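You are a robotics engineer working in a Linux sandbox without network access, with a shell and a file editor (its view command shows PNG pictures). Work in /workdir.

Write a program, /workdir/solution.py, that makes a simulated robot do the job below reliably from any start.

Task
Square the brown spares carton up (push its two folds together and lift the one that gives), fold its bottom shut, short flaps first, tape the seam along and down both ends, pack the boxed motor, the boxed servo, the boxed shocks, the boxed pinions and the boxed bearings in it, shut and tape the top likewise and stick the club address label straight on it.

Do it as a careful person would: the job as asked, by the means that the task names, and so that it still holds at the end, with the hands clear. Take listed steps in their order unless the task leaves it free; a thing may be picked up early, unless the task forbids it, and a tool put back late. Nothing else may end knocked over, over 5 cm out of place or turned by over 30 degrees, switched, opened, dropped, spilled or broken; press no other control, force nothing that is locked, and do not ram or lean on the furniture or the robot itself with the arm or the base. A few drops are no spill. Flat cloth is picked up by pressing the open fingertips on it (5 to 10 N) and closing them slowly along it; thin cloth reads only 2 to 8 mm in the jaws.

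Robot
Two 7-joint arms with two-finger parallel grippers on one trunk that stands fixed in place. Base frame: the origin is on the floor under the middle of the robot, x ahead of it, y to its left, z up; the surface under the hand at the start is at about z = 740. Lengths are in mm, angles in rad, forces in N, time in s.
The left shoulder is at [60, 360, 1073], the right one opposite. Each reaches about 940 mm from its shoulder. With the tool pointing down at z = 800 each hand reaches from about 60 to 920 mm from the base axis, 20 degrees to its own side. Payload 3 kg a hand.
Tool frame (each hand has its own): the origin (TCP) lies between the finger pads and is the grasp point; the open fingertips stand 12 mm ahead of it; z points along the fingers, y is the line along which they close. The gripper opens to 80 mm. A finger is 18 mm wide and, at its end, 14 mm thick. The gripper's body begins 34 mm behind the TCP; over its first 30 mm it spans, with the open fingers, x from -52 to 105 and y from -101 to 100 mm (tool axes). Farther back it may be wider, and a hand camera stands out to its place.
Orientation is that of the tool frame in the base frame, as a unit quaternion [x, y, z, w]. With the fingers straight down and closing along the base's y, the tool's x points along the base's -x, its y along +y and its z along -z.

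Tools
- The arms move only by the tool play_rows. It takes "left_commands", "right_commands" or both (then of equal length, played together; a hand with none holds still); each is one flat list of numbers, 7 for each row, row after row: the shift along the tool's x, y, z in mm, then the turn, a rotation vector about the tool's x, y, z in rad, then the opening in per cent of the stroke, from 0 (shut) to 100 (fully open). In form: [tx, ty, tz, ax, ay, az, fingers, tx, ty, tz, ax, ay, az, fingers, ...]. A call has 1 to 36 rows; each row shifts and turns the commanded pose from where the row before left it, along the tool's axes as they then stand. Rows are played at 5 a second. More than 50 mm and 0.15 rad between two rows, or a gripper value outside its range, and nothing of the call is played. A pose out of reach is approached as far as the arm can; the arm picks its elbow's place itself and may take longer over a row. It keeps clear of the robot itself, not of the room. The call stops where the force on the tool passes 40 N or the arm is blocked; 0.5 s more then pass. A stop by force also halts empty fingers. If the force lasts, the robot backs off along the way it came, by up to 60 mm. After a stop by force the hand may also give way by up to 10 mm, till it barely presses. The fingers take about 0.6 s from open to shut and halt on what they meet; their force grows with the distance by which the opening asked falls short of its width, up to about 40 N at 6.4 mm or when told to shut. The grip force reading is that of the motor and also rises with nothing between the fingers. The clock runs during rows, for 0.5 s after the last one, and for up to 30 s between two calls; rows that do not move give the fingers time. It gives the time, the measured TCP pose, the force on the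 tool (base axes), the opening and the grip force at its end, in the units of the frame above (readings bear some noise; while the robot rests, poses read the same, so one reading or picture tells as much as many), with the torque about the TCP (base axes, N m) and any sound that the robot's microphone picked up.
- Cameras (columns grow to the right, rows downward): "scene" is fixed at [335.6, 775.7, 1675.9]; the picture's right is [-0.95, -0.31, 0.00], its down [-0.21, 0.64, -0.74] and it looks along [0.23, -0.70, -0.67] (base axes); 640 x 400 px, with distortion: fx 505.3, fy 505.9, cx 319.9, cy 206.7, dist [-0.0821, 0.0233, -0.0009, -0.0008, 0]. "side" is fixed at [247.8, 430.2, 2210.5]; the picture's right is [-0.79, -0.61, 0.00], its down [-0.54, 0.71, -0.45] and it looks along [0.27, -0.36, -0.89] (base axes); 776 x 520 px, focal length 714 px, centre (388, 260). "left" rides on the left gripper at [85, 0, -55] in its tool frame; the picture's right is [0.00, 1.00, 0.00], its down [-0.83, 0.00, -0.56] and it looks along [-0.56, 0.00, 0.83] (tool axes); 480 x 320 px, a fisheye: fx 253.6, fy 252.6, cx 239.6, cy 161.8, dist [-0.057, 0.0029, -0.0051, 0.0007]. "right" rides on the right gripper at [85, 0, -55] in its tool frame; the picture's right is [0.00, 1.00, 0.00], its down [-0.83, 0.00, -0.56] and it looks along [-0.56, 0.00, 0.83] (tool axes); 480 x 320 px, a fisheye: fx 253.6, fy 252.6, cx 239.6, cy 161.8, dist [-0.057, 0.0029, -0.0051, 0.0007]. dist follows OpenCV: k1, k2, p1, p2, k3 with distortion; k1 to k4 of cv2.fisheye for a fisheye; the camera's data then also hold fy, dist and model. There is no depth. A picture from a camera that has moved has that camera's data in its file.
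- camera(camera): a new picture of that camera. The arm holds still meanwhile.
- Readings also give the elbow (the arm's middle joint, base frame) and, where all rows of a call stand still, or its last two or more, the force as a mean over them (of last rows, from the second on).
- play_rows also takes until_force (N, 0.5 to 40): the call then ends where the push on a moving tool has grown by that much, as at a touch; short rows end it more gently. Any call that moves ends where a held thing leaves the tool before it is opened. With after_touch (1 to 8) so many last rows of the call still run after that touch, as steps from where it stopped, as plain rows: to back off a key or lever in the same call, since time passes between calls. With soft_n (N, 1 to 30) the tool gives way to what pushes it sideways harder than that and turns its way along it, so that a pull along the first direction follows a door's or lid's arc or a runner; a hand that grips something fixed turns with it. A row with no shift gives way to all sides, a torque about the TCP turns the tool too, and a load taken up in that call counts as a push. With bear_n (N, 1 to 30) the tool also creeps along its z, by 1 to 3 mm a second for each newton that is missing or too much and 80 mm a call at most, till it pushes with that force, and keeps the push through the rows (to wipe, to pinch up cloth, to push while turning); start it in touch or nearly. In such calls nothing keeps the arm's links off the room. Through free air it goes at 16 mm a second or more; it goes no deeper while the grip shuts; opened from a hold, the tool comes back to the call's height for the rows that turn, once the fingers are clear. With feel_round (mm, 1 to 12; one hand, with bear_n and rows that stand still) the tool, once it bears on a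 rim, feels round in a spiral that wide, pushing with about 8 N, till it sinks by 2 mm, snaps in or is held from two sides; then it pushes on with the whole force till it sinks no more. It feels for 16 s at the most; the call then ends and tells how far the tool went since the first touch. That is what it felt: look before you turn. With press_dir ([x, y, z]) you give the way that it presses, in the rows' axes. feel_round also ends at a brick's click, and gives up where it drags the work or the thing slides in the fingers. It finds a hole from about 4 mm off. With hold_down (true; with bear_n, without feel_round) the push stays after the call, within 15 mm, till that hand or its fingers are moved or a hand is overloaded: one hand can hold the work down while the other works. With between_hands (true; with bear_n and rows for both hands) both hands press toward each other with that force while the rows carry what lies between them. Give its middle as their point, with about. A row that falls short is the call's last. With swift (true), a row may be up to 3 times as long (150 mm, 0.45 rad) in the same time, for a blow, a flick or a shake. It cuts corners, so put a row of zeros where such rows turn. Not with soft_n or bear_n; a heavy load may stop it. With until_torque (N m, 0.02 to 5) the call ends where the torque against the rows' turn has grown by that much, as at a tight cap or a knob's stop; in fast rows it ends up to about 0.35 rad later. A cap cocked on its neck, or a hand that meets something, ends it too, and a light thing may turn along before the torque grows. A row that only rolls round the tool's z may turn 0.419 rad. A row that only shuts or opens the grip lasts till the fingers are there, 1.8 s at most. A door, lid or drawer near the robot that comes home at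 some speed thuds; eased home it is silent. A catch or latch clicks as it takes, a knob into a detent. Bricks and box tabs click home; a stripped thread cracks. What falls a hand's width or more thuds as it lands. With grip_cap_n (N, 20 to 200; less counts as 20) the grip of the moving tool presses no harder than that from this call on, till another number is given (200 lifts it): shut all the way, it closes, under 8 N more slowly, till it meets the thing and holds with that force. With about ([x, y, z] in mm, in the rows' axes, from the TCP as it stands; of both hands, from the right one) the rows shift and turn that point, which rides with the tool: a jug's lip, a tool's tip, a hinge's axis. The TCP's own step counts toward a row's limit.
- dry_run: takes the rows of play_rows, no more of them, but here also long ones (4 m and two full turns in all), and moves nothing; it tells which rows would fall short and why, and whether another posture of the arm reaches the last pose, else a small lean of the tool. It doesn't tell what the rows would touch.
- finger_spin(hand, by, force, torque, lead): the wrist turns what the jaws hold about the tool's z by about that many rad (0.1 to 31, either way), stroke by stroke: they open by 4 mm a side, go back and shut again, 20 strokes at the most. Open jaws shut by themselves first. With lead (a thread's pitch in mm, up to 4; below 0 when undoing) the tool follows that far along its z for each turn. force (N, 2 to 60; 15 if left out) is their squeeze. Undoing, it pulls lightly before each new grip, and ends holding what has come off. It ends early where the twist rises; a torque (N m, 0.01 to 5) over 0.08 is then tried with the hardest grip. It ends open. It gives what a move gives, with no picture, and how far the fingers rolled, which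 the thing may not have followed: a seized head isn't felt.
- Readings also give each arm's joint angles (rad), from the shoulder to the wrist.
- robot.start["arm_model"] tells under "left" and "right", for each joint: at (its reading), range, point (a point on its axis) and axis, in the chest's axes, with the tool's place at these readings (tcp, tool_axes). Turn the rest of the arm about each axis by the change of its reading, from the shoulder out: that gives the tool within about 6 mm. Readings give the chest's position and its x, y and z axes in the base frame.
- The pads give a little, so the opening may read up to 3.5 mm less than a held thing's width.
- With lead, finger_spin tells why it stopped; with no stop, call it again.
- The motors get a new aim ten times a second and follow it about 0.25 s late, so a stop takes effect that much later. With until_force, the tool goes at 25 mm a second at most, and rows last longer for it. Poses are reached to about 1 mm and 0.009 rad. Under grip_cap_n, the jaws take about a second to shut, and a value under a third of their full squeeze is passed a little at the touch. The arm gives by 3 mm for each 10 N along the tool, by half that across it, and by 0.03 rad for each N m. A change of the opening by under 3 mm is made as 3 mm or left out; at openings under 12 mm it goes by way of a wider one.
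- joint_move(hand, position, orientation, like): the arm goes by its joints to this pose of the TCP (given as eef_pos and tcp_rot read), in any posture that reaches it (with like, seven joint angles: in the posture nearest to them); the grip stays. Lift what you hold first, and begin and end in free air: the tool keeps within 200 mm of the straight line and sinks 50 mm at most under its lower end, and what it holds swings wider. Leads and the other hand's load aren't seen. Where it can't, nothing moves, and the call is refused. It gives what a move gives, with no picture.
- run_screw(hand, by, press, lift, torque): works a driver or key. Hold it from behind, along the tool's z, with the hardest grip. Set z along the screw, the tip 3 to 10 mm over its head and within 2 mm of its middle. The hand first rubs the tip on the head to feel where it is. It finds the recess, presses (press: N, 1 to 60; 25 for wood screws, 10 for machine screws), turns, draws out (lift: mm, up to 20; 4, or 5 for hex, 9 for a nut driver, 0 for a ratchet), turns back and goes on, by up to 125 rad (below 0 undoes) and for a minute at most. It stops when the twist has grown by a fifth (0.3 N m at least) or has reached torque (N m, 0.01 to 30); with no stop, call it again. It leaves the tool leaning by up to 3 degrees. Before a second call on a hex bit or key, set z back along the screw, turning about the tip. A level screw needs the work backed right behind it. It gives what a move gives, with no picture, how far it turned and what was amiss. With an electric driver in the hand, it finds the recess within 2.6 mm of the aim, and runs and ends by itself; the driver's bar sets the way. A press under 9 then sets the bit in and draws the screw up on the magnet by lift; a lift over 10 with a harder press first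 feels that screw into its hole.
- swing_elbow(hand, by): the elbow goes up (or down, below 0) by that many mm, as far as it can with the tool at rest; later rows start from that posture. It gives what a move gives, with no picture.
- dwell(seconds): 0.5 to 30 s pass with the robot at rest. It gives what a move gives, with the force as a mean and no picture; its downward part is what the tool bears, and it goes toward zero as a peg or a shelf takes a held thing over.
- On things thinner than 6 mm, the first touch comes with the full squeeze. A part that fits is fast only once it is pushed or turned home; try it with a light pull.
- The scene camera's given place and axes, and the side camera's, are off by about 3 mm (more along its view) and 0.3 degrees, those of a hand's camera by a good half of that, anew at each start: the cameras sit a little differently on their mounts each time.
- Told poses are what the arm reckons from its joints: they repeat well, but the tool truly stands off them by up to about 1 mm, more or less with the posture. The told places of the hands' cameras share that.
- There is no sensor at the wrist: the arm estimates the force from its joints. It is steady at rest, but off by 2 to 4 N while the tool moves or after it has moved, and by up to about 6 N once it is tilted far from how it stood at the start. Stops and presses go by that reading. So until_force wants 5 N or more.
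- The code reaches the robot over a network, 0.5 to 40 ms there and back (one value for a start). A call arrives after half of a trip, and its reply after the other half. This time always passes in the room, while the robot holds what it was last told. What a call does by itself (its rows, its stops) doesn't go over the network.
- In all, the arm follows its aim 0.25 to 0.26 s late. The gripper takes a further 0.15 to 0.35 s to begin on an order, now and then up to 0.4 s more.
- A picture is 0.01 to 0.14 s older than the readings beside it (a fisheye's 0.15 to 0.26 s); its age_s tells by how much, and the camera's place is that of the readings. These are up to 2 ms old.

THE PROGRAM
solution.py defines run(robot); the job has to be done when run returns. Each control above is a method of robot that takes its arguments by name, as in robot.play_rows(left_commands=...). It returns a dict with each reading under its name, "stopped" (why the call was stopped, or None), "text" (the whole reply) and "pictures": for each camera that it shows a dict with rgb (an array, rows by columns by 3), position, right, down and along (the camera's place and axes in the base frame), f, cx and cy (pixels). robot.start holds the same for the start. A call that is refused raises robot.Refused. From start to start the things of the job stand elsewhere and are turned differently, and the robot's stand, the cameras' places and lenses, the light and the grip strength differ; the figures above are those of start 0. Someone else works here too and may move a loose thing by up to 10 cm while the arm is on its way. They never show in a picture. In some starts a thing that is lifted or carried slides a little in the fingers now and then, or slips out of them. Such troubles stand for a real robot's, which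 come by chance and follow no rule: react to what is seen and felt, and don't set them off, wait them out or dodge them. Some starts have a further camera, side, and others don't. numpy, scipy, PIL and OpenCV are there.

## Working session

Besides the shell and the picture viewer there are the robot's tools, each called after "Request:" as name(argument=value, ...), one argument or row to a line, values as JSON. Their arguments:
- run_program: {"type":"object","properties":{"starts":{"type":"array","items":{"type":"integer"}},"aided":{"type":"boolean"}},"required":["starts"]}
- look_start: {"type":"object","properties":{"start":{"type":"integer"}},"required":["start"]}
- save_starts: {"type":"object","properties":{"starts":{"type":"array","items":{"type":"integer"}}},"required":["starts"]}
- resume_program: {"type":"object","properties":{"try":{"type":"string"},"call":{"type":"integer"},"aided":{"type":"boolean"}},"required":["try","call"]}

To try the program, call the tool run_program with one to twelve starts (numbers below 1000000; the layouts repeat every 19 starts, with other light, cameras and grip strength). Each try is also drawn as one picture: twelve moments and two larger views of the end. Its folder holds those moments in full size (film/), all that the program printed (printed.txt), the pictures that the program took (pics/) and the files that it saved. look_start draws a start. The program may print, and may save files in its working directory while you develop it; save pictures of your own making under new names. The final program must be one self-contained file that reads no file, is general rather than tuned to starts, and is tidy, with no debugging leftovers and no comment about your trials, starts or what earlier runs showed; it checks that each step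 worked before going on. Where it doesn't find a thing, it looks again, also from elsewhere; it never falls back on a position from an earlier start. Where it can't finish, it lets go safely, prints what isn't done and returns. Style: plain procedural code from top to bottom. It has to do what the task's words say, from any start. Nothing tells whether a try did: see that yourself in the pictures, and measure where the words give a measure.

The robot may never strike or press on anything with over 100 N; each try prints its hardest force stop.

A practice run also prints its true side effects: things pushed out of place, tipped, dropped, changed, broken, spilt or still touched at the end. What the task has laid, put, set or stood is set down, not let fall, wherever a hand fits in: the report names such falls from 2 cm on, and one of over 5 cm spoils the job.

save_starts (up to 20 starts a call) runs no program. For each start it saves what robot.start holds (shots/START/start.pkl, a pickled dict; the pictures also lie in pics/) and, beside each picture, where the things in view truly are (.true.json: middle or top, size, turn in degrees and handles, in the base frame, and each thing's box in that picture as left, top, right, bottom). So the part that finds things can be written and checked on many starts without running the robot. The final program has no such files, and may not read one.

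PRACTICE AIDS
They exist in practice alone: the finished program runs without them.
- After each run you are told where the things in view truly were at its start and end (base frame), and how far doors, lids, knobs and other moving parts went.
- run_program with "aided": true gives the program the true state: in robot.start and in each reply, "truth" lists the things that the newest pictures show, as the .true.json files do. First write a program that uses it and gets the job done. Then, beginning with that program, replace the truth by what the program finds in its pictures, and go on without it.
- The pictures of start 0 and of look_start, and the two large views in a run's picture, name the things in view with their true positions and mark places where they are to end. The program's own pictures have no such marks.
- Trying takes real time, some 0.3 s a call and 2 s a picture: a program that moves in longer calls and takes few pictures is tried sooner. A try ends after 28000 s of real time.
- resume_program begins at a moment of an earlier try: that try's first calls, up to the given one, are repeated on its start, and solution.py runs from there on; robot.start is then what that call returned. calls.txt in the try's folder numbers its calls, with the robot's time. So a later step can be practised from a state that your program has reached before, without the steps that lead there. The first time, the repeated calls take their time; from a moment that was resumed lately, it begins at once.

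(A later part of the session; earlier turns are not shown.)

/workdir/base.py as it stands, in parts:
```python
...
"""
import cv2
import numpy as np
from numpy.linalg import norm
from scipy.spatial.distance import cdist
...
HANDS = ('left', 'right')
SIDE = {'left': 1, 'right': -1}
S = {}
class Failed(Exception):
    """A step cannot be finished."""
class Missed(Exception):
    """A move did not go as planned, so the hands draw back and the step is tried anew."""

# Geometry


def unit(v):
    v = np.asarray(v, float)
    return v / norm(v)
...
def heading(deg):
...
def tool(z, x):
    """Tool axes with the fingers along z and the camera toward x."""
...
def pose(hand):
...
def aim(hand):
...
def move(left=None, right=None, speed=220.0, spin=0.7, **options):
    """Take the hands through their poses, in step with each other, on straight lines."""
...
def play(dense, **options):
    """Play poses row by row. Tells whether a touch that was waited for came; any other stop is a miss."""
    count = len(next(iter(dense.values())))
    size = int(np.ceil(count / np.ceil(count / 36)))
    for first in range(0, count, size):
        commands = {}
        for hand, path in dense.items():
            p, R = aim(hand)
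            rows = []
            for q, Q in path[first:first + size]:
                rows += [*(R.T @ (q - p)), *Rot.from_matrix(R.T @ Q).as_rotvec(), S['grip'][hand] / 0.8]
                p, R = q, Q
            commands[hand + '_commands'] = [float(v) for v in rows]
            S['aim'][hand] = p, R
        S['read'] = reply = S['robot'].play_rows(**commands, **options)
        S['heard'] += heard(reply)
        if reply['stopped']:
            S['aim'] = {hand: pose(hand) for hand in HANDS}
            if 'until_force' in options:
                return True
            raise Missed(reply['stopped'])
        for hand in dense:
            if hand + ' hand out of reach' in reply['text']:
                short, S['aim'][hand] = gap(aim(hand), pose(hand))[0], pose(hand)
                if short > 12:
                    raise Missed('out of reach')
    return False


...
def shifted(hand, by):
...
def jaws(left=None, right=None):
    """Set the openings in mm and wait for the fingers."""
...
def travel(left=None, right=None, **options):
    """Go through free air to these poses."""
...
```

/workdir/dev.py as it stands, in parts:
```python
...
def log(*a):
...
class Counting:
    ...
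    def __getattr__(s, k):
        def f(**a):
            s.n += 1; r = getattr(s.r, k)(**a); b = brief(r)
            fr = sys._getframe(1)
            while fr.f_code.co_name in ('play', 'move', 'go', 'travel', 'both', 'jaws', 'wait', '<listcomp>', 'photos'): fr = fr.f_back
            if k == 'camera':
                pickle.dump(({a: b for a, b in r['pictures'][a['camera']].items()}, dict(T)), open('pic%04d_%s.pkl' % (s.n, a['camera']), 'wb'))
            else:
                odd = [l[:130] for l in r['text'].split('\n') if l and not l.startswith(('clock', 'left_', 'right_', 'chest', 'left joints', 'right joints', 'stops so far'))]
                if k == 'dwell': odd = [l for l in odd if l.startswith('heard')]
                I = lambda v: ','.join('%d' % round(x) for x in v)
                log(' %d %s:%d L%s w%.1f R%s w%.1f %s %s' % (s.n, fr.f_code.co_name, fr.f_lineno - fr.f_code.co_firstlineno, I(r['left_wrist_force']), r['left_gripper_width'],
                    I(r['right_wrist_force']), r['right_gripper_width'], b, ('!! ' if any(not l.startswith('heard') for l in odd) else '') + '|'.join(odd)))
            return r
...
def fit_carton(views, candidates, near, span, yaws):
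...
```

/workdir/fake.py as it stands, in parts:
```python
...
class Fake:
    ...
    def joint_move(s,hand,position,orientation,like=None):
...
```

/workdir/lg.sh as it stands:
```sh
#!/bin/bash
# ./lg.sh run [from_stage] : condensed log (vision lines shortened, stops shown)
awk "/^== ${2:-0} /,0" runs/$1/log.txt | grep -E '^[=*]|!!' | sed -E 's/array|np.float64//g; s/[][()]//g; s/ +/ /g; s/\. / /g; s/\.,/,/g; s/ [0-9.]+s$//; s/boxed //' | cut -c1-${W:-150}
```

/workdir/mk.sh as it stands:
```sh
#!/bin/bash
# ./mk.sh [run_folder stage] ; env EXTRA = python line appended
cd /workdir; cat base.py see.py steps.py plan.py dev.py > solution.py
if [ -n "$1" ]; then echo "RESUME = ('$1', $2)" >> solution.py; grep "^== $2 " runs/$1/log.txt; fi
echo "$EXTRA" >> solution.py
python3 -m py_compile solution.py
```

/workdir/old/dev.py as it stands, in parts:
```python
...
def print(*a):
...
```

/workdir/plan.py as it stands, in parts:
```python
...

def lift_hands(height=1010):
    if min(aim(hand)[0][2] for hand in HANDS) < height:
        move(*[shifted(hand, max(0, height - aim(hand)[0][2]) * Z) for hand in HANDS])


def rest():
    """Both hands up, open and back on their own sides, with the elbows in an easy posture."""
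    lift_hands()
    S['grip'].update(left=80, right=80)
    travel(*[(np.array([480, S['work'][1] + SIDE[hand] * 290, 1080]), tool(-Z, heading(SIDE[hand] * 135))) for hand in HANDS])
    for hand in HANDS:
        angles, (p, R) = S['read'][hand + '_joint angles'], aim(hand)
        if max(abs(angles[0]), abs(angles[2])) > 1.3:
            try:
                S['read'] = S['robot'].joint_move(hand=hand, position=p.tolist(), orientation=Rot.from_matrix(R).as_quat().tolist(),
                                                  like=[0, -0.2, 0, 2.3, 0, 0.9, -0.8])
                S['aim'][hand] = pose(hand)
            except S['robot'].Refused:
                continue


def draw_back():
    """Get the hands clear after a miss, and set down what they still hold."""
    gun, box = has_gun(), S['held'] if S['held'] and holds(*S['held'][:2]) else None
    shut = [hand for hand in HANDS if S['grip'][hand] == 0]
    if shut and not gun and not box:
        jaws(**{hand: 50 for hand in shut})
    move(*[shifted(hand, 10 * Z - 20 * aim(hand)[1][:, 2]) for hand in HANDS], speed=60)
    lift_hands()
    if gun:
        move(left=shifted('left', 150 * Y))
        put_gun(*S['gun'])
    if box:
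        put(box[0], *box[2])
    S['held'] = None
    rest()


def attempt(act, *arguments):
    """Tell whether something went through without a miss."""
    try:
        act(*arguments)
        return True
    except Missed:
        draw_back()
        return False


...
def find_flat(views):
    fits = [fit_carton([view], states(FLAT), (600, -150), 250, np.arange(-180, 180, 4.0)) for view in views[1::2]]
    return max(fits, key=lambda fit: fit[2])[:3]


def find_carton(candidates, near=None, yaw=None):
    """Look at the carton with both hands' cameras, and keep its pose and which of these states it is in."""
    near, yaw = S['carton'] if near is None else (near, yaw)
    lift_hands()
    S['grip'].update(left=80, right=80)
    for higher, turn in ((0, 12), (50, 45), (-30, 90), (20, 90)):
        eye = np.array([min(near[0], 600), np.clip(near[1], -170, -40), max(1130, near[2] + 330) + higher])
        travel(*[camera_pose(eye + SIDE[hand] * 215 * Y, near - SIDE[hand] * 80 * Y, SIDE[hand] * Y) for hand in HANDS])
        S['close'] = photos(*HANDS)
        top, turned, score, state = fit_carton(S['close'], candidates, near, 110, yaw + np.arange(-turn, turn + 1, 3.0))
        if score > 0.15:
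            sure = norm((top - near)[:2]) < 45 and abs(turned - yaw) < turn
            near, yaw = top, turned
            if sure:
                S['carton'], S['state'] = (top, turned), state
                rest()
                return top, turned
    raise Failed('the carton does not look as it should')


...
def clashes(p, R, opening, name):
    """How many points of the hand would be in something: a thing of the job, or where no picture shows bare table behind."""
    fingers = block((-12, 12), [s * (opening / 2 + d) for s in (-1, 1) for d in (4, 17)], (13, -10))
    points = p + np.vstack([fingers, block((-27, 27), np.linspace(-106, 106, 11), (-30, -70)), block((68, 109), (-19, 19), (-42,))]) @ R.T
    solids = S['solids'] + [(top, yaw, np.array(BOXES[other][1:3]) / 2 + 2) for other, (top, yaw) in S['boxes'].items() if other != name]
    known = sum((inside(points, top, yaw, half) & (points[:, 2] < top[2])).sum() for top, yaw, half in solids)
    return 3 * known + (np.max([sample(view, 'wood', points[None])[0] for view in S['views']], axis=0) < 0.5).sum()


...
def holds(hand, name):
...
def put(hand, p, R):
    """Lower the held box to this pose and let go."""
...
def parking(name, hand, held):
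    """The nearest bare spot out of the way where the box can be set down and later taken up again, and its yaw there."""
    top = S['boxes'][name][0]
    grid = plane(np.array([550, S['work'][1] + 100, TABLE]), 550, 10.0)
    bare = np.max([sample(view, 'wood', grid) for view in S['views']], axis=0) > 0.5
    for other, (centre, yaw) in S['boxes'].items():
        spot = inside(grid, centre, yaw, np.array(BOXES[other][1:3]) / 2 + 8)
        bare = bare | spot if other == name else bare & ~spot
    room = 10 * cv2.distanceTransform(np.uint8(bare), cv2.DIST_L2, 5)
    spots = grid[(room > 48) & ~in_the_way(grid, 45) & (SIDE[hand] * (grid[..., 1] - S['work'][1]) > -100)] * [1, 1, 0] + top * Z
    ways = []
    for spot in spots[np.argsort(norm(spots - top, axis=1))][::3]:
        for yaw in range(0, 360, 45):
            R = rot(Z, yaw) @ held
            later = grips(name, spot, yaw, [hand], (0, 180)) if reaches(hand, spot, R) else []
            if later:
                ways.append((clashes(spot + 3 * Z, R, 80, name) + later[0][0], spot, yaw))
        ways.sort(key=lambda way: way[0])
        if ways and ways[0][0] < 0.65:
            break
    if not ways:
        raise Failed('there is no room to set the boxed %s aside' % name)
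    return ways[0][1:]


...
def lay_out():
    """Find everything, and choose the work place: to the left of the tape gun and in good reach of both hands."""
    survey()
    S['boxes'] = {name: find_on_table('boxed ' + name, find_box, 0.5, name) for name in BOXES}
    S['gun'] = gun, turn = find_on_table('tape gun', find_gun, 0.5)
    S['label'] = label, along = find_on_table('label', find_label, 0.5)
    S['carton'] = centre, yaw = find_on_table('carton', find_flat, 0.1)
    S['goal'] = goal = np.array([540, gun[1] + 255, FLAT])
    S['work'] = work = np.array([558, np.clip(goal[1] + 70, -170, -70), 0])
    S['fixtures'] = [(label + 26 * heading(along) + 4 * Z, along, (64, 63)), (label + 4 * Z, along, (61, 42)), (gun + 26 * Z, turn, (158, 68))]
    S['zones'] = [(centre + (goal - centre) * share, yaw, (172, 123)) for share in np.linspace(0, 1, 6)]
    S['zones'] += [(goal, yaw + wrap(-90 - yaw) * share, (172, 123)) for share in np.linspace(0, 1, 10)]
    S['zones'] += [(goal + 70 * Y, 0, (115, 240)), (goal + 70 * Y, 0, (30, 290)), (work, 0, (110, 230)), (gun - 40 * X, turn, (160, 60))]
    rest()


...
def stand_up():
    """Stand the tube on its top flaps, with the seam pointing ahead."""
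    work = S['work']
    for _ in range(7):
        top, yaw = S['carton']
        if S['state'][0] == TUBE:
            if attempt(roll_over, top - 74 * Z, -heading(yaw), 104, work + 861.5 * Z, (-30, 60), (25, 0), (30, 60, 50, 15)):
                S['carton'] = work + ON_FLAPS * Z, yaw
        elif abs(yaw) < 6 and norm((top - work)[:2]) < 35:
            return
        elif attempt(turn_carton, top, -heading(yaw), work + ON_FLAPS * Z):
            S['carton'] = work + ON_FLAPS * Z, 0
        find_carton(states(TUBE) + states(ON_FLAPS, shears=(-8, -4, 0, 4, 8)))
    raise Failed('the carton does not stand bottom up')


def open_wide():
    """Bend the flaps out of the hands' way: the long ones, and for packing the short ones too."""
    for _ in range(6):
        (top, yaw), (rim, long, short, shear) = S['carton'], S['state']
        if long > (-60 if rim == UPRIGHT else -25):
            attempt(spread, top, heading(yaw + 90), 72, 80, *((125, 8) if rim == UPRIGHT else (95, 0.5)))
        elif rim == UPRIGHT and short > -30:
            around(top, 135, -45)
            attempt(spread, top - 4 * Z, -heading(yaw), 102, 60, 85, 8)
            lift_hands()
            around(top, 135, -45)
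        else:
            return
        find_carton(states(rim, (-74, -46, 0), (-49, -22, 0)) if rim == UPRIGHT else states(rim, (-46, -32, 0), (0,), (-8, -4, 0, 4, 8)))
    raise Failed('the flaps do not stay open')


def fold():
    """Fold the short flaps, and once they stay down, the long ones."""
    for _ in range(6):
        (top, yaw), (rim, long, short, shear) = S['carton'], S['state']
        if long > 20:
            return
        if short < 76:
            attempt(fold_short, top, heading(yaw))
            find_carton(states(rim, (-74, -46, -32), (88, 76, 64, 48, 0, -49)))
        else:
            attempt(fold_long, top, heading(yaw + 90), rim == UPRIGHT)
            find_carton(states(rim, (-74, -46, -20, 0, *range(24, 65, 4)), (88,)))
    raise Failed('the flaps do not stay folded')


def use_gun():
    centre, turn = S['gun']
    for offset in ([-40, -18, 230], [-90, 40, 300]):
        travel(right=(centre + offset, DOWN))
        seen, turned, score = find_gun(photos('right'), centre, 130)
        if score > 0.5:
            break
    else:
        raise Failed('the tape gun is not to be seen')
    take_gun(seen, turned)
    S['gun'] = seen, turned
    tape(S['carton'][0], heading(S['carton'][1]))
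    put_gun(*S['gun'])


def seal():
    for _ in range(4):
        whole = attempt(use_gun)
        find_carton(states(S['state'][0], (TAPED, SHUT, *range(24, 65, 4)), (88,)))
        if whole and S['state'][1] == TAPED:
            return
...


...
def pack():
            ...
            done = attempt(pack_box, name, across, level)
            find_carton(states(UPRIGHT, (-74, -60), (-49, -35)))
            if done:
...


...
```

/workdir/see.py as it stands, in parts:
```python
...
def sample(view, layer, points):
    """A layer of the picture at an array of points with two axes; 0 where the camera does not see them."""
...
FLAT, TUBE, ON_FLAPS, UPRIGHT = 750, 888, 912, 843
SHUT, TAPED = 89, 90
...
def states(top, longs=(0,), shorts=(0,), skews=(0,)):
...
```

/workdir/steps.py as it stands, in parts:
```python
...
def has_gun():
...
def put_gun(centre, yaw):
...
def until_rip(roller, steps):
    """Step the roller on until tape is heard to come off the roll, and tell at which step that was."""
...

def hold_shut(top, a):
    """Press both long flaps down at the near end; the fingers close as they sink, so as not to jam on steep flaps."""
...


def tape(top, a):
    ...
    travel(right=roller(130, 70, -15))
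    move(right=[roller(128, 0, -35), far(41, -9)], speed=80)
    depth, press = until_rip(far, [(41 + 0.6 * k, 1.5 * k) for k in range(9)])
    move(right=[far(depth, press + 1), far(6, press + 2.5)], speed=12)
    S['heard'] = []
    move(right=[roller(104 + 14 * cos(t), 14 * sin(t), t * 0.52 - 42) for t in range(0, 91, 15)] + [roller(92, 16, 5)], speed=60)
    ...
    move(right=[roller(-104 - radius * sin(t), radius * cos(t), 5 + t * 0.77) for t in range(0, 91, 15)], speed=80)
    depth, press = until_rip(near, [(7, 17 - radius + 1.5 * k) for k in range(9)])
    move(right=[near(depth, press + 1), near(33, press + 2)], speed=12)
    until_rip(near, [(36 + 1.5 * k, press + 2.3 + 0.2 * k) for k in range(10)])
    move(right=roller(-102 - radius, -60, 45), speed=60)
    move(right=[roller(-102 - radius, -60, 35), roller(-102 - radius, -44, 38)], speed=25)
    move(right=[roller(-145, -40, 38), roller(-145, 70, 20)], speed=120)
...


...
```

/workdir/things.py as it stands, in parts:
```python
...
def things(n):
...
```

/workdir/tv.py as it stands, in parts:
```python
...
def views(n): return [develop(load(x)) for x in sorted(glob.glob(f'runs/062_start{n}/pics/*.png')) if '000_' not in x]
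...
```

```bash
cd /workdir && cat things.py sim.py simall.sh; ls runs/070_start47 | grep -v pkl; cat runs/070_start47/printed.txt; ./lg.sh 070_start47 | cut -c1-140 | head -24; python3 - <<'E'
from things import things
for n in range(19):
    d=things(n)
    print(n,' '.join('%s(%d,%d,%d)'%(k.split()[-1][:3],*v['centre'][:2],v['yaw']) for k,v in d.items() if k.startswith('boxed') or k in('brown spares carton','red tape gun','club address label')))
E
```

```text
import json,glob,numpy as np,cv2
from vis import *
def things(n):
    d={}
    for f in glob.glob(f'shots/{n}/pics/*.true.json'):
        j=json.load(open(f)); j=j['things'] if isinstance(j,dict) and 'things' in j else j
        if isinstance(j,dict): j=[v for v in j.values() if isinstance(v,list) and v and isinstance(v[0],dict)][0]
        for t in j: d[t['name']]=t
    return d
if __name__=='__main__':
  for n in range(19):
    d=things(n)
    f=lambda k:(str([int(x) for x in d[k]['centre'][:2]]+[int(d[k]['yaw'])]).replace(' ','') if k in d else '-')
    print(n,'C',f('brown spares carton'),'G',f('red tape gun'),'L',f('club address label'),*[f('boxed '+b) for b in ('motor','servo','shocks','pinions','bearings')], 'side' if glob.glob(f'shots/{n}/pics/*side.png') else '')
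  print(sorted(set(k for n in range(19) for k in things(n) if 'carton' not in k)))
  print(things(8)['boxed motor'])
"""Kinematic dry run with the survey pictures of run 062; later looks return the expected pose. Logs tool poses."""
import sys,glob,runpy,traceback,pickle,numpy as np,fake
from vis import load
def go(n,verbose=True):
    f=fake.Fake(n%19); g=runpy.run_path('solution.py')['run'].__globals__
    pics=[load(x) for x in sorted(glob.glob(f'runs/062_start{n}/pics/*.png')) if '000_' not in x]
    S=g['S']; LOG=[]; g['FAKE']=True
    for k in ('show','joints','g','box_check','carton_check'): g[k]=lambda *a:None
    g['photo']=lambda hand: g['develop'](pics.pop(0)) if 'views' not in S else None
    for k in ('find_box','find_gun','find_label'):
        def w(views,*a,k=k,real=g[k]):
            if views[0] is not None: return real(views,*a)
            return (*(S['boxes'][a[0]] if k=='find_box' else S[k[5:]]),.9)
        g[k]=w
    real=g['fit_edges']; g['fit_edges']=lambda v,e,near,span,yaws: real(v,e,near,span,yaws) if v is not None else (np.array(near,float),yaws.mean(),.6)
    g['holds']=lambda *a:True; g['width']=lambda h:40; g['heard']=lambda r:['rip']
    play=g['play']
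    def p(dense,**o):
        names=[x.name for x in traceback.extract_stack()]; tag=[x for x in names if x in g and x not in('move','play','go','travel','both','jaws')][-1]
        for h,path in dense.items(): LOG.extend((tag,h,q,Q,S['grip'][h]) for q,Q in path)
        return play(dense,**o)
    g['play']=p
    g['run'](f); print('start',n,'work',S['work'],'time',round(f.t),'calls',f.n)
    return LOG,S
if __name__=='__main__':
    for n in sys.argv[1:]:
        LOG,S=go(int(n)); pickle.dump((LOG,{k:S[k] for k in('work','gun','label','zones')}),open(f'/tmp/log{n}.pkl','wb'))
./mk.sh; (python3 sim.py 19 20 22 23 24 > /tmp/o1 2>&1 & python3 sim.py 28 30 32 34 37 > /tmp/o2 2>&1; wait); cat /tmp/o1 /tmp/o2 | grep -v '^gun\|^label\|^park\|^posture' | sed 's/margin.*miss/miss/; s/\[ *-\?[0-9]\.[0-9 .-]*\]$//; s/   \[fake\] call//; s/^park //' | cut -c1-100 | awk '/^start/{print $2": "l; l=""; next} {l=l"; "$0} END{print l}' | sed 's/  */ /g' | cut -c1-330
calls.txt
film
film.png
log.txt
pics
printed.txt
solution.py
Stopped: the boxes could not be cleared from the work place. Not done: make room, square the carton up, stand it bottom up, open the bottom flaps, fold the bottom, tape the bottom, turn the carton over, open the top flaps, pack the boxes, fold the top, tape the top, stick the label on.
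== 0 find the things call 0 02:25:32
* motor 613 5 114 0.87 err 3, -3, 1
* servo 679 85 105 0.83 err 2, -1, 0
* shocks 430 16 94 0.88 err 2, -3, 0
* pinions 790 -51 162 0.71 err 3, -3, 0
* bearings 701 -5 80 0.76 err -2, 0, -3
* red tape gun 649 -509 2 0.72 err 1, -3, 1
* club address label 847 88 1 0.81 err -2, 1, 0
* carton 557 -282 750 -144.9 0.24 750, 0, 0, 0 err None
* carton 555 -283 750 -145.3 0.25 750, 0, 0, 0 err None
== 1 make room call 10 02:26:02
* shocks 428 18 94 0.93 err -0, -1, 0
 19 pick:31 L-1,-2,1 w15.2 R-1,1,1 w80.2 !! stopped in row 5 left hand: the held thing left the tool; the commanded pose is now the measured
* MISSED park stopped in row 5 left hand: the held thing left the tool; the commanded pose is now the measured o
* shocks 425 21 92 0.93 err -1, -1, 0
* motor 609 8 113 0.93 err -1, -0, 0
 49 put:6 L2,0,-2 w61.6 R-1,1,2 w80.2 !! stopped in row 5 left hand: the force on the tool changed by as much as was asked; the commanded po
* bearings 702 -5 83 0.86 err -1, -0, 0
 63 put:6 L-3,-1,0 w39.1 R0,0,1 w80.2 C613,-239,742 y-145 t0 !! stopped in row 5 left hand: the force on the tool changed by as much as was 
* servo 678 86 106 0.9 err 1, -0, 1
* pinions 789 -46 163 0.85 err 2, 2, 1
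 85 pick:24 L-2,0,0 w61.9 R1,1,2 w80.2 C613,-239,742 y-145 t0 !! stopped in row 7 left hand: the force on the tool changed by as much as was
* MISSED park something is under the fingers
* pinions 789 -46 162 0.85 err 2, 2, 0
0 car(579,-102,-98) mot(764,147,52) ser(583,72,-121) sho(799,-30,-124) pin(690,38,177) bea(499,125,-94) lab(870,179,-86)
1 car(635,-105,-107) mot(542,87,178) ser(447,-71,19) sho(624,132,-9) pin(626,51,-87) bea(703,95,158) lab(821,106,-69)
2 car(654,-77,-65) mot(528,183,-124) ser(663,193,-178) sho(735,174,165) pin(642,82,-119) bea(776,84,-52) lab(853,204,-99)
3 car(704,-37,-72) mot(558,111,-130) ser(643,198,-155) sho(727,207,-70) pin(810,234,-40) bea(758,112,106) lab(931,237,-117)
4 car(534,-210,-148) mot(716,96,-164) ser(504,136,170) sho(737,-132,163) pin(615,-50,137) bea(468,-44,70) lab(824,111,-73)
5 mot(590,178,47) ser(493,48,-78) sho(732,63,36) pin(610,102,-93) bea(410,19,-55) lab(817,186,-97)
6 car(641,-80,-78) mot(519,142,39) ser(512,43,109) sho(655,166,-78) pin(695,87,-89) bea(634,76,177) lab(857,144,-88)
7 car(607,-143,-76) mot(498,145,-74) ser(676,45,9) sho(709,120,-93) pin(523,13,-152) bea(799,-31,171) lab(816,144,-94)
8 car(549,-82,-92) mot(483,188,128) ser(605,142,-39) sho(710,103,34) pin(419,65,-47) bea(762,-72,-163) lab(848,153,-89) gun(674,-398,10)
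9 mot(610,8,-67) ser(677,86,-75) sho(428,19,-86) pin(787,-48,72) bea(703,-5,173) lab(849,87,-89)
10 car(553,-124,-63) mot(727,60,171) ser(440,106,-46) sho(598,118,62) pin(520,60,74) bea(832,-16,159) lab(824,118,-69) gun(614,-438,10)
11 car(520,-183,-107) mot(691,-31,-114) ser(441,39,172) sho(717,-211,-28) pin(598,-18,-13) bea(811,-107,22) lab(836,22,-74)
12 car(681,-139,-108) mot(520,135,173) ser(515,45,-65) sho(425,120,14) pin(621,33,-18) bea(711,80,127) lab(825,138,-87)
13 car(617,10,-54) mot(679,224,166) ser(783,115,-28) sho(833,205,-139) pin(832,33,174) bea(507,160,-79) lab(931,213,-77) gun(726,-307,7)
14 car(595,-179,-102) mot(651,67,166) ser(446,-32,-113) sho(681,-21,115) pin(583,-11,-76) bea(759,-115,88) lab(806,46,-87)
15 mot(652,113,-123) ser(551,191,-69) sho(409,191,15) pin(674,-18,155) bea(706,-174,137) lab(802,149,-92) gun(649,-368,13)
16 car(601,-69,-77) mot(566,165,-83) ser(479,73,162) sho(441,202,-61) pin(582,81,-78) bea(648,80,15) lab(807,199,-101)
17 car(639,-156,-116) mot(552,57,-169) ser(427,53,144) sho(427,147,110) pin(631,36,55) bea(816,30,-1) lab(824,154,-109) gun(672,-440,9)
18 mot(468,131,0) ser(573,121,-104) sho(772,62,-119) pin(649,137,96) bea(832,-40,56) lab(871,142,-91) gun(713,-347,3)
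```

```bash
cd /workdir && awk '/^== 12 /,0' runs/070_start41/log.txt | cut -c1-250 | head -20; awk '/^== 12 /,0' runs/070_start53/log.txt | cut -c1-200 | head -32; awk '/^== 6 /,/^== 7/' runs/070_start53/log.txt | sed 's/C\[.*rw=[0-9]*//' | cut -c1-120
```

```text
== 12 stick the label on call 478  02:37:46
 479 fetch_label:3 L2,1,0 w80.0 R-1,1,0 w80.0 C[559,-140,792] y178 t90 ftf=90 !! left hand out of reach, approached as far as the arm can: row 10 (row 10: the arm is stretched; short by 26.0 mm and 0.052 rad)
* MISSED fetch_label out of reach
 480 draw_back:6 L3,2,0 w80.0 R0,3,0 w80.0 C[559,-140,792] y178 t90 ftf=90 !! left hand out of reach, approached as far as the arm can: row 3 (row 3: the arm is stretched; short by 10.0 mm and 0.0 rad)
 481 lift_hands:2 L2,1,0 w80.0 R0,3,0 w80.0 C[559,-140,792] y178 t90 ftf=90 
 482 rest:4 L1,2,0 w80.0 R0,1,-1 w80.0 C[559,-140,792] y178 t90 Ktf=90 ftf=90 ltf=90 rtf=90 
 483 fetch_label:3 L1,1,0 w80.0 R1,1,0 w80.0 C[559,-140,792] y178 t90 ftf=90 !! left hand out of reach, approached as far as the arm can: row 10 (row 10: the arm is stretched; short by 25.0 mm and 0.052 rad)
* MISSED fetch_label out of reach
 484 draw_back:6 L1,1,-1 w80.0 R0,1,0 w80.0 C[559,-140,792] y178 t90 ftf=90 !! left hand out of reach, approached as far as the arm can: row 3 (row 3: the arm is stretched; short by 11.0 mm and 0.0 rad)
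 485 lift_hands:2 L2,1,0 w80.0 R0,2,-1 w80.0 C[559,-140,792] y178 t90 ftf=90 
 486 rest:4 L2,0,0 w80.0 R0,2,0 w80.0 C[559,-140,792] y178 t90 !! left hand out of reach, approached as far as the arm can: row 1 (row 1: joint 4 at its end (1 is at the shoulder); short by 25.0 m
* FAILED Missed('out of reach')
 487 draw_back:6 L2,1,0 w80.0 R-1,0,0 w80.0 C[559,-140,792] y178 t90 ftf=90 
 488 rest:4 L1,1,0 w80.0 R-1,1,0 w80.0 C[559,-140,792] y178 t90 ftf=90 !! left hand out of reach, approached as far as the arm can: row 1 (row 1: joint 4 at its end (1 is at the shoulder); short by 32.0 m
 489 draw_back:6 L1,0,-1 w80.0 R-1,1,0 w80.0 C[559,-140,792] y178 t90 ftf=90 
 490 rest:4 L2,0,0 w80.0 R-2,1,-1 w80.0 C[559,-140,792] y178 t90 ftf=90 !! left hand out of reach, approached as far as the arm can: row 1 (row 1: joint 4 at its end (1 is at the shoulder); short by 30.0 m
 491 draw_back:6 L0,1,0 w80.0 R0,0,-1 w80.0 C[559,-140,792] y178 t90 ftf=90 
 492 rest:4 L2,1,0 w80.0 R1,1,-1 w80.0 C[559,-140,792] y178 t90 ftf=90 !! left hand out of reach, approached as far as the arm can: row 1 (row 1: joint 4 at its end (1 is at the shoulder); short by 33.0 m
== 12 stick the label on call 486  02:38:29
 487 fetch_label:3 L-1,1,0 w79.8 R1,-1,0 w79.8 C[559,-135,792] y-178 t90 Ktf=90 ltf=90 
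 488 fetch_label:4 L-1,1,0 w79.8 R1,-1,0 w79.8 C[559,-135,792] y-178 t90 Ktf=90 ltf=90 
* club address label [800. 150.] -2 0.76 err (array([-2.,  1.]), 0)
 490 peel_label:5 L-2,2,1 w39.9 R1,0,-1 w79.8 C[559,-135,792] y-178 t90 Ktf=90 ltf=90 
 491 peel_label:6 L-1,2,0 w39.9 R2,0,0 w79.8 C[559,-135,792] y-178 t90 ltf=90 
 492 peel_label:7 L-2,2,0 w39.9 R2,0,0 w79.8 C[559,-135,792] y-178 t90 ltf=90 
 493 peel_label:8 L0,0,0 w0.2 R1,0,1 w79.8 C[559,-135,792] y-178 t90 ltf=90 !! stopped in row 2 (left hand): the force on the tool passed its limit at 40 N (the readings are from after the stop); the 
* MISSED fetch_label stopped in row 2 (left hand): the force on the tool passed its limit at 40 N (the readings are from 
 494 draw_back:5 L-2,3,0 w49.8 R1,0,-1 w79.8 C[559,-135,792] y-178 t90 ltf=90 
 495 draw_back:6 L-1,2,0 w49.8 R-1,-1,-2 w79.8 C[559,-135,792] y-178 t90 ltf=90 
 496 lift_hands:2 L-1,2,-1 w49.8 R0,-1,-1 w79.8 C[559,-135,792] y-178 t90 Ktf=90 ltf=90 
 497 rest:4 L1,0,0 w79.8 R2,-1,0 w79.8 C[559,-135,792] y-178 t90 Ktf=90 ftf=90 
 498 fetch_label:3 L0,0,-1 w79.8 R1,-2,-1 w79.8 C[559,-135,792] y-178 t90 Ktf=90 ltf=90 
 499 fetch_label:4 L0,0,-1 w79.8 R1,-2,-1 w79.8 C[559,-135,792] y-178 t90 Ktf=90 ltf=90 
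* club address label [799. 149.] -3 0.8 err (array([-2.,  0.]), -1)
 501 peel_label:5 L0,2,-1 w39.9 R1,-1,-1 w79.8 C[559,-135,792] y-178 t90 Ktf=90 ltf=90 
 502 peel_label:6 L-2,2,0 w39.9 R2,-1,-1 w79.8 C[559,-135,792] y-178 t90 ltf=90 
 503 peel_label:7 L-3,1,0 w39.9 R2,-1,0 w79.8 C[559,-135,792] y-178 t90 ltf=90 
 504 peel_label:8 L-2,2,14 w0.2 R0,-1,-1 w79.8 C[559,-135,792] y-178 t90 ltf=90 
 505 peel_label:9 L0,2,-1 w0.2 R3,-1,-1 w79.8 C[559,-135,792] y-178 t90 Ktf=90 ltf=90 
 506 peel_label:10 L-2,1,-2 w0.2 R2,-1,-1 w79.8 C[559,-135,792] y-178 t90 Ktf=90 ltf=90 
 507 fetch_label:11 L-2,1,-1 w0.2 R2,-2,-2 w79.8 C[559,-135,792] y-178 t90 Ktf=90 ltf=90 
 509 stick_label:8 L-1,3,-1 w0.2 R2,-2,-1 w79.8 C[559,-135,792] y-178 t90 Kbf=90 Ktf=90 ftf=90 lbf=90 ltf=90 rtf=90 
 510 stick_label:9 L0,2,1 w0.2 R2,-2,-1 w79.8 C[559,-135,792] y-178 t90 Kbf=90 Ktf=90 fbf=90 ftf=90 ltf=90 rtf=90 
 511 stick_label:10 L-1,1,1 w0.2 R1,-2,0 w39.9 C[559,-135,792] y-178 t90 Kbf=90 Ktf=90 fbf=90 ftf=90 ltf=90 rtf=90 
 512 stick_label:11 L-1,2,1 w0.2 R2,-1,-2 w39.9 C[559,-135,792] y-178 t90 Kbf=90 Ktf=90 fbf=90 ftf=90 ltf=90 rtf=90 
 513 stick_label:12 L-1,2,1 w0.2 R-2,-1,7 w39.7 C[559,-135,792] y-178 t90 Kbf=90 Ktf=90 ftf=90 lbf=90 ltf=90 rtf=90 
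 514 stick_label:14 L-2,1,-2 w14.3 R-2,-1,7 w39.7 C[559,-135,792] y-178 t90 Kbf=90 Ktf=90 ftf=90 lbf=90 ltf=90 rtf=90 
 515 stick_label:15 L-2,1,-2 w14.3 R-2,-1,7 w39.7 C[559,-135,792] y-178 t90 Kbf=90 Ktf=90 ftf=90 lbf=90 ltf=90 rtf=90 
 516 stick_label:16 L0,0,-1 w14.3 R-2,-1,6 w39.7 C[559,-135,792] y-178 t90 Kbf=90 Ktf=90 ftf=90 lbf=90 ltf=90 rtf=90 
 517 stick_label:17 L-3,1,-1 w14.3 R-2,-2,7 w39.9 C[559,-135,792] y-178 t90 Kbf=90 Ktf=90 ftf=90 lbf=90 ltf=90 rtf=90 
== 6 tape the bottom call 209  02:31:01
 210 use_gun:3 L1,0,0 w80.0 R1,1,0 w80.0 C[546,-139,861] y1 t90 Kbf=46 fbf=49 
 211 use_gun:4 L1,0,0 w80.0 R0,0,-1 w80.0 C[546,-139,861] y1 t90 Kbf=46 fbf=49 
* red tape gun [ 652. -369.] 13 0.76 err (array([ 3., -1.]), 0)
 213 take_gun:5 L1,1,-1 w80.0 R1,-1,-3 w44.1 C[546,-139,861] y1 t90 Kbf=46 fbf=49 
 214 take_gun:6 L1,0,0 w80.0 R2,2,-3 w44.1 C[546,-139,861] y1 t90 
 215 take_gun:7 L1,0,0 w80.0 R-1,2,-1 w44.1 C[546,-139,861] y1 t90 
 216 take_gun:9 L1,0,0 w80.0 R-4,1,0 w44.1 C[546,-139,861] y1 t90 
 217 take_gun:10 L1,0,0 w80.0 R-3,0,2 w22.1 C[546,-139,861] y1 t90 
 218 take_gun:13 L0,0,0 w80.0 R0,0,-6 w21.8  
 219 take_gun:14 L0,-2,0 w80.0 R1,2,-5 w21.8  
 220 take_gun:1 L-1,-2,0 w80.0 R2,3,-4 w21.8  
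 222 hold_shut:4 L0,-1,0 w80.0 R0,3,-4 w21.8 C[546,-139,861] y1 t90 Kbf=46 fbf=49 lbf=88 rbf=88 
 223 hold_shut:8 L0,3,2 w80.0 R0,3,-4 w21.8 C[546,-139,861] y1 t90 Kbf=46 fbf=49 lbf=88 rbf=88 
 224 hold_shut:8 L0,0,3 w64.0 R1,3,-4 w21.8 C[546,-139,861] y1 t90 Kbf=50 fbf=52 lbf=88 rbf=88 
 225 hold_shut:8 L-2,0,6 w51.4 R1,3,-4 w21.8 C[546,-139,861] y1 t90 Kbf=66 fbf=67 lbf=89 rbf=88 
 226 hold_shut:8 L0,0,14 w50.6 R1,3,-4 w21.8 C[546,-138,861] y1 t90 Kbf=90 fbf=90 lbf=90 rbf=90 
 227 tape:8 L1,1,12 w50.8 R1,3,-3 w21.8 C[546,-138,861] y1 t90 Kbf=90 fbf=90 lbf=90 rbf=90 
 228 tape:9 L1,1,11 w50.8 R0,1,-3 w21.8 C[546,-138,862] y1 t90 Kbf=90 fbf=90 lbf=90 rbf=90 
 229 until_rip:4 L1,1,12 w50.8 R3,1,-4 w21.8 C[546,-138,861] y1 t90 Kbf=90 fbf=90 lbf=90 rbf=90 
 230 until_rip:4 L2,1,11 w50.8 R2,2,-5 w21.8 C[546,-138,861] y1 t90 Kbf=90 fbf=90 lbf=90 rbf=90 
 231 until_rip:4 L0,2,12 w50.8 R2,2,-3 w21.8 C[546,-138,862] y1 t90 Kbf=90 fbf=90 lbf=90 rbf=90 
 232 until_rip:4 L-1,2,12 w50.8 R5,2,-3 w21.8 C[545,-138,862] y1 t90 Kbf=90 fbf=90 lbf=90 rbf=90 heard: rip
 233 tape:11 L-5,2,13 w51.0 R7,2,-4 w21.8 C[545,-138,862] y1 t90 Kbf=90 fbf=90 lbf=90 rbf=90 heard: rip, rip
 234 tape:13 L-1,0,11 w51.0 R2,1,-3 w21.8 C[546,-138,861] y1 t90 Kbf=90 fbf=90 lbf=90 rbf=90 
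 235 tape:16 L-2,0,12 w51.0 R1,2,-3 w21.8 C[546,-138,861] y1 t90 Kbf=90 fbf=90 lbf=90 rbf=90 
 236 tape:16 L-2,0,12 w51.0 R2,0,-2 w21.8 C[546,-138,861] y1 t90 Kbf=90 fbf=90 lbf=90 rbf=90 
 237 tape:16 L-1,0,12 w51.0 R1,0,3 w21.8 C[546,-138,861] y1 t90 Kbf=90 fbf=90 lbf=90 rbf=90 heard: rip
 238 tape:21 L-1,0,11 w51.0 R2,2,7 w21.8 C[546,-138,861] y1 t90 Kbf=90 fbf=90 lbf=90 rbf=90 heard: rip
 239 tape:22 L0,2,1 w51.7 R1,2,8 w21.8 C[546,-138,861] y1 t90 Kbf=90 fbf=90 lbf=90 rbf=90 
 240 tape:23 L1,0,-1 w51.7 R3,1,6 w21.8 C[546,-138,861] y1 t90 Kbf=90 fbf=90 lbf=90 rbf=90 
 241 tape:25 L0,0,2 w59.6 R1,3,6 w21.8 C[546,-138,861] y1 t90 Kbf=90 Ktf=2 fbf=90 lbf=90 rbf=90 
 242 tape:26 L-4,1,18 w59.2 R2,2,7 w21.8 C[546,-138,861] y1 t90 Kbf=90 Ktf=1 fbf=90 lbf=90 rbf=90 
 243 tape:27 L-4,-1,17 w59.2 R3,2,12 w21.8 C[546,-138,861] y1 t90 Kbf=90 Ktf=1 fbf=90 lbf=90 rbf=90 heard: rip, rip, rip
 244 tape:31 L-5,0,18 w59.4 R2,2,-5 w21.8 C[546,-138,861] y1 t90 Kbf=90 Ktf=1 fbf=90 lbf=90 rbf=90 
 245 until_rip:4 L0,-1,17 w59.4 R-5,2,-3 w21.8 C[548,-138,861] y1 t90 Kbf=90 Ktf=1 fbf=90 lbf=90 rbf=90 heard: rip
 246 tape:33 L2,-1,16 w59.4 R-6,1,-4 w21.8 C[550,-138,861] y2 t90 Kbf=90 Ktf=2 fbf=90 lbf=90 rbf=90 heard: rip
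 247 until_rip:4 L2,-1,16 w59.4 R-7,1,-3 w21.8 C[550,-138,861] y2 t90 Kbf=90 Ktf=2 fbf=90 lbf=90 rbf=90 heard: rip
 248 tape:35 L2,-1,16 w59.4 R2,2,-5 w21.8 C[551,-138,861] y2 t90 Kbf=90 Ktf=2 fbf=90 lbf=90 rbf=90 
 249 tape:36 L3,-1,16 w59.4 R2,1,-5 w21.8 C[551,-138,861] y2 t90 Kbf=90 Ktf=2 fbf=90 lbf=90 rbf=90 heard: snap
 250 tape:37 L4,-1,15 w59.4 R-1,1,-3 w21.8 C[551,-138,862] y2 t90 Kbf=90 Ktf=2 fbf=90 lbf=90 rbf=90 
 251 tape:38 L-1,0,0 w59.6 R1,2,-4 w21.8 C[549,-138,861] y2 t90 Kbf=90 Ktf=2 fbf=90 lbf=90 rbf=90 
 252 tape:39 L1,-1,0 w59.6 R0,3,-4 w21.8 C[549,-138,861] y2 t90 Kbf=90 Ktf=2 fbf=90 lbf=90 rbf=90 
 253 put_gun:1 L0,2,0 w59.6 R0,1,-3 w21.8 C[549,-138,861] y2 t90 Kbf=90 Ktf=2 fbf=90 lbf=90 rbf=90 
 254 put_gun:2 L0,2,1 w59.6 R0,1,-6 w21.8 C[549,-138,861] y2 t90 Kbf=90 fbf=90 ftf=1 lbf=90 rbf=90 
 255 put_gun:3 L0,2,0 w59.6 R-2,1,0 w21.8 C[549,-138,861] y2 t90 Kbf=90 rbf=90 
 256 put_gun:4 L0,1,0 w59.6 R0,-1,-2 w43.9 C[549,-138,861] y2 t90 Kbf=90 rbf=90 
 257 put_gun:5 L0,1,0 w59.6 R1,-1,-3 w43.9 C[549,-138,861] y2 t90 Kbf=90 rbf=90 
 258 put_gun:6 L0,2,0 w59.6 R0,0,-2 w43.9 C[549,-138,861] y2 t90 Kbf=90 fbf=90 lbf=90 rbf=90 
 259 lift_hands:2 L0,2,0 w59.6 R-1,-2,-3 w43.9 C[549,-138,861] y2 t90 Kbf=90 Ktf=2 fbf=90 lbf=90 rbf=90 
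 260 find_carton:7 L0,0,-2 w79.6 R0,0,-2 w79.8 C[549,-138,861] y2 t90 Kbf=90 Ktf=2 fbf=90 ftf=1 lbf=90 rbf=90 
 261 find_carton:8 L0,0,-2 w79.6 R0,0,-2 w79.8 C[549,-138,861] y2 t90 Kbf=90 Ktf=2 fbf=90 ftf=1 lbf=90 rbf=90 
* carton [548. -63. 912.] 1.7 0.38 (912, 90, 88, 0) err (array([0., 3., 0.]), np.float64(-0.3)) 0.7s
 264 rest:4 L0,0,0 w79.6 R1,1,-3 w79.8 C[549,-138,861] y2 t90 Kbf=90 fbf=90 lbf=90 
== 7 turn the carton over call 264  02:32:45
```

```bash
cd /workdir && for r in 068_start8 069_start8 070_start39 070_start41 070_start43 070_start53; do for s in 6 11; do echo -n "$r $s: "; awk "/^== $s /,/^== $((s+1)) /" runs/$r/log.txt | grep -E 'until_rip|tape:' | sed -E 's/^ [0-9]+ //; s/ L[^ ]+ w[^ ]+ R([^ ]+) w[^ ]+/ \1/; s/ C\[.*(heard:)/ \1/; s/ C\[.*$//; s/until_rip:4/u/; s/tape://; s/heard://; s/, /,/g; s/ [A-Za-z]+=-?[0-9]+//g' | awk '{ if ($1=="u") printf "u%s%s ", ($3?"["$2"]":""), $3; else if ($3) printf "%s:%s ", $1, $3 }'; echo; done; done; grep -h "red tape gun" runs/070_start{39,41,43,53}/log.txt | cut -c1-90; python3 -c "
from things import things
d=things(15)
for k,v in d.items():
    if 'label' in k or 'feeder' in k or 'tape' in k: print(k,{a:b for a,b in v.items() if a not in('name','box')})"
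```

```text
068_start8 6: 18:rip 23:rip 28:rip,rip,rip 34:snap 
068_start8 11: 18:rip 23:rip 28:snap 15:rip 23:rip,rip 28:rip,rip,rip 32:rip 34:snap 
069_start8 6: 
069_start8 11: 
070_start39 6: u u u u[5,-7,-7]rip 11:rip,rip 16:rip 21:rip 27:rip,rip,rip u[-4,-5,-8]rip 33:rip u[-7,-4,-6]rip 36:snap 
070_start39 11: u u u[5,-6,-7]rip 11:rip,rip 16:rip 21:rip 27:rip,rip,rip u[-8,-6,-6]rip 33:rip u[-6,-5,-7]rip 35:snap,rip 37:snap 
070_start41 6: u u u u[2,1,-1]rip 11:rip,rip 16:rip 21:rip 27:rip,rip,rip u[-6,0,-1]rip 33:rip u[-8,1,-3]rip 37:snap 
070_start41 11: u[0,0,-2]rip 11:rip,rip 16:rip 21:rip 27:rip,rip,rip u[-7,1,-2]rip 33:rip,rip u u u u u u[-8,0,-2]snap,rip 35:rip 37:snap 
070_start43 6: u u u u[3,2,-5]rip 11:rip,rip 16:rip 21:rip 27:rip,rip,rip u[-5,1,-6]rip 33:rip u[-7,2,-5]rip 37:snap 
070_start43 11: 
070_start53 6: u u u u[5,2,-3]rip 11:rip,rip 16:rip 21:rip 27:rip,rip,rip u[-5,2,-3]rip 33:rip u[-7,1,-3]rip 36:snap 
070_start53 11: u[3,2,-4]rip 11:rip 16:rip 21:rip 27:rip,rip,rip u[-6,-2,-2]rip 33:rip u u[-6,0,-2]rip 35:snap,rip 36:snap 
* red tape gun [ 677. -451.] 11 0.72 err None
* red tape gun [ 675. -450.] 11 0.73 err (array([ 1., -2.]), 1)
* red tape gun [ 679. -451.] 11 0.74 err (array([ 1., -2.]), 1)
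* red tape gun [ 775. -338.] 11 0.72 err None
* red tape gun [ 773. -340.] 10 0.74 err (array([-1., -2.]), 1)
* red tape gun [ 774. -343.] 11 0.75 err (array([-1., -3.]), 1)
* red tape gun [ 638. -353.] 15 0.69 err (array([2., 0.]), 1)
* red tape gun [ 636. -352.] 16 0.75 err (array([-1.,  0.]), 2)
* red tape gun [ 650. -366.] 13 0.69 err (array([1., 2.]), 0)
* red tape gun [ 652. -369.] 13 0.76 err (array([ 3., -1.]), 0)
* red tape gun [ 656. -366.] 14 0.76 err (array([ 2., -0.]), 1)
club address label {'centre': [802.0, 149.0, 815.0], 'size': [76.0, 114.0, 0.0], 'yaw': -92.0, 'tilt': 0, 'foot_top_z': [814.0, 816.0]}
red tape gun {'centre': [649.0, -368.0, 769.0], 'size': [307.0, 125.0, 58.0], 'yaw': 13.0, 'tilt': 0, 'foot_top_z': [740.0, 798.0], 'handles': [[561.0, -406.0, 769.0]]}
```

```bash
cd /workdir && cp plan.py old/plan_070.py && cp steps.py old/steps_070.py && cp base.py old/base_070.py && python3 - <<'E'
import re
def sub(f,a,b,n=1):
    s=open(f).read(); assert s.count(a)==n,(f,a,s.count(a)); open(f,'w').write(s.replace(a,b))
# base
sub('base.py','import cv2\nimport numpy as np\n','from contextlib import suppress\n\nimport cv2\nimport numpy as np\n')
sub('base.py','''

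# Geometry

''','''

class Short(Missed):
    """The arm has not got to where it was sent."""


# Geometry
''')
sub('base.py',"raise Missed('out of reach')","raise Short('out of reach')")
# tape
sub('steps.py','''def hold_shut(top, a):''','''def along_wall(wall, start, way, press):
    """Press the roller on an end wall until the tape takes, and roll on until two more lengths of it have come off."""
    _, press = until_rip(wall, [(start + 3 * (-1) ** k, press + 1.5 * k) for k in range(9)])
    depth = start
    for _ in range(2):
        depth, _ = until_rip(wall, [(d, press + 1.2 + abs(d - start) / 25) for d in depth + way * np.arange(4, 36, 4)])
    return depth, press


def hold_shut(top, a):''')
sub('steps.py','''far(41, -9)], speed=80)
    depth, press = until_rip(far, [(41 + 0.6 * k, 1.5 * k) for k in range(9)])
    move(right=[far(depth, press + 1), far(6, press + 2.5)], speed=12)
''','''far(47, -9)], speed=80)
    _, press = along_wall(far, 46, -1, -1.5)
    move(right=far(6, press + 2.5), speed=20)
''')
sub('steps.py','''    depth, press = until_rip(near, [(7, 17 - radius + 1.5 * k) for k in range(9)])
    move(right=[near(depth, press + 1), near(33, press + 2)], speed=12)
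    until_rip(near, [(36 + 1.5 * k, press + 2.3 + 0.2 * k) for k in range(10)])
    move(right=roller(-102 - radius, -60, 45), speed=60)
''','''    depth, press = along_wall(near, 7, 1, 17 - radius)
    move(right=near(depth, press - 7), speed=40)
    move(right=[roller(-105 - radius, -60, 50), roller(-102 - radius, -60, 45)], speed=60)
''')
# plan
s=open('plan.py').read()
a=s.index('def lift_hands'); b=s.index('def attempt')
s=s[:a]+'''def lift_hands(height=1010):
    if min(aim(hand)[0][2] for hand in HANDS) < height:
        with suppress(Short):
            move(*[shifted(hand, max(0, height - aim(hand)[0][2]) * Z) for hand in HANDS])


def rest():
    """Both hands up, open and back on their own sides, with the elbows in an easy posture."""
    lift_hands()
    S['grip'].update(left=80, right=80)
    poses = [(np.array([480, S['work'][1] + SIDE[hand] * 290, 1080]), tool(-Z, heading(SIDE[hand] * 135))) for hand in HANDS]
    with suppress(Short):
        travel(*poses)
    for hand, (p, R) in zip(HANDS, poses):
        angles = S['read'][hand + '_joint angles']
        if max(abs(angles[0]), abs(angles[2])) > 1.3 or norm(aim(hand)[0] - p) > 10:
            with suppress(S['robot'].Refused):
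                S['read'] = S['robot'].joint_move(hand=hand, position=p.tolist(), orientation=Rot.from_matrix(R).as_quat().tolist(),
                                                  like=[0, -0.2, 0, 2.3, 0, 0.9, -0.8])
                S['aim'][hand] = pose(hand)


def draw_back():
    """Get the hands clear after a miss, and set down what they still hold."""
    gun, box = has_gun(), S['held'] if S['held'] and holds(*S['held'][:2]) else None
    shut = [hand for hand in HANDS if S['grip'][hand] == 0]
    if shut and not gun and not box:
        jaws(**{hand: 50 for hand in shut})
    with suppress(Short):
        move(*[shifted(hand, 10 * Z - 20 * aim(hand)[1][:, 2]) for hand in HANDS], speed=60)
    lift_hands()
    if gun:
        move(left=shifted('left', 150 * Y))
        put_gun(*S['gun'])
    if box:
        put(box[0], *box[2])
    S['held'] = None
    rest()


'''+s[b:]
open('plan.py','w').write(s)
sub('plan.py','''    fits = [fit_carton([view], states(FLAT), (600, -150), 250, np.arange(-180, 180, 4.0)) for view in views[1::2]]
    return max(fits, key=lambda fit: fit[2])[:3]
''','''    return fit_carton(views, states(FLAT), (600, -150), 200, np.arange(-180, 180, 3.0))[:3]
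''')
sub('plan.py','if score > 0.15:','if score > 16:')
sub('plan.py',"find_flat, 0.1)","find_flat, 16)")
sub('plan.py',"sample(view, 'wood', points[None])","sample(view, 'table', points[None])")
sub('plan.py',"sample(view, 'wood', grid)","sample(view, 'table', grid)")
sub('plan.py','states(ON_FLAPS, shears=(-8, -4, 0, 4, 8))','states(ON_FLAPS, skews=(-6, 0, 6))')
sub('plan.py','''        (top, yaw), (rim, long, short, shear) = S['carton'], S['state']
        if long > (-60''','''        (top, yaw), (rim, long, short, skew) = S['carton'], S['state']
        if long > (-60''')
sub('plan.py','''states(rim, (-74, -46, 0), (-49, -22, 0)) if rim == UPRIGHT else states(rim, (-46, -32, 0), (0,), (-8, -4, 0, 4, 8)))''','''states(rim, (-74, -46, -23, 0), (-45, 0), (skew,)))''')
s=open('plan.py').read()
a=s.index('def fold():'); b=s.index('def use_gun')
s=s[:a]+'''def fold():
    """Fold the short flaps, and once they stay down, the long ones."""
    tucked = False
    for _ in range(7):
        (top, yaw), (rim, long, short, _) = S['carton'], S['state']
        if tucked and long > 20:
            return
        if tucked and short > 76:
            attempt(fold_long, top, heading(yaw + 90), rim == UPRIGHT)
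        else:
            tucked = attempt(fold_short, top, heading(yaw))
        find_carton(states(rim, (-74, -46, -15), (88, 45, 0, -45)) + states(rim, (10, 32, 46), (88,)))
    raise Failed('the flaps do not stay folded')


'''+s[b:]
open('plan.py','w').write(s)
sub('plan.py',"(TAPED, SHUT, *range(24, 65, 4)), (88,)))","(TAPED, SHUT, 32, 46, 60), (88,)))")
sub('plan.py',"states(UPRIGHT, (-74, -60), (-49, -35))","states(UPRIGHT, (-72,), (-42,))")
# dev
sub('dev.py','odd = [l[:130]','odd = [l[:330]')
sub('dev.py',"""                I = lambda v:""","""                if 'out of reach' in r['text'] or fr.f_code.co_name in ('rest', 'around'): log('   q', r['left_joint angles'], r['left_elbow'], r['right_joint angles'], r['right_elbow'])
                I = lambda v:""")
E
./mk.sh 070_start38 5
```

```text
== 5 fold the bottom call 172  02:29:52
```

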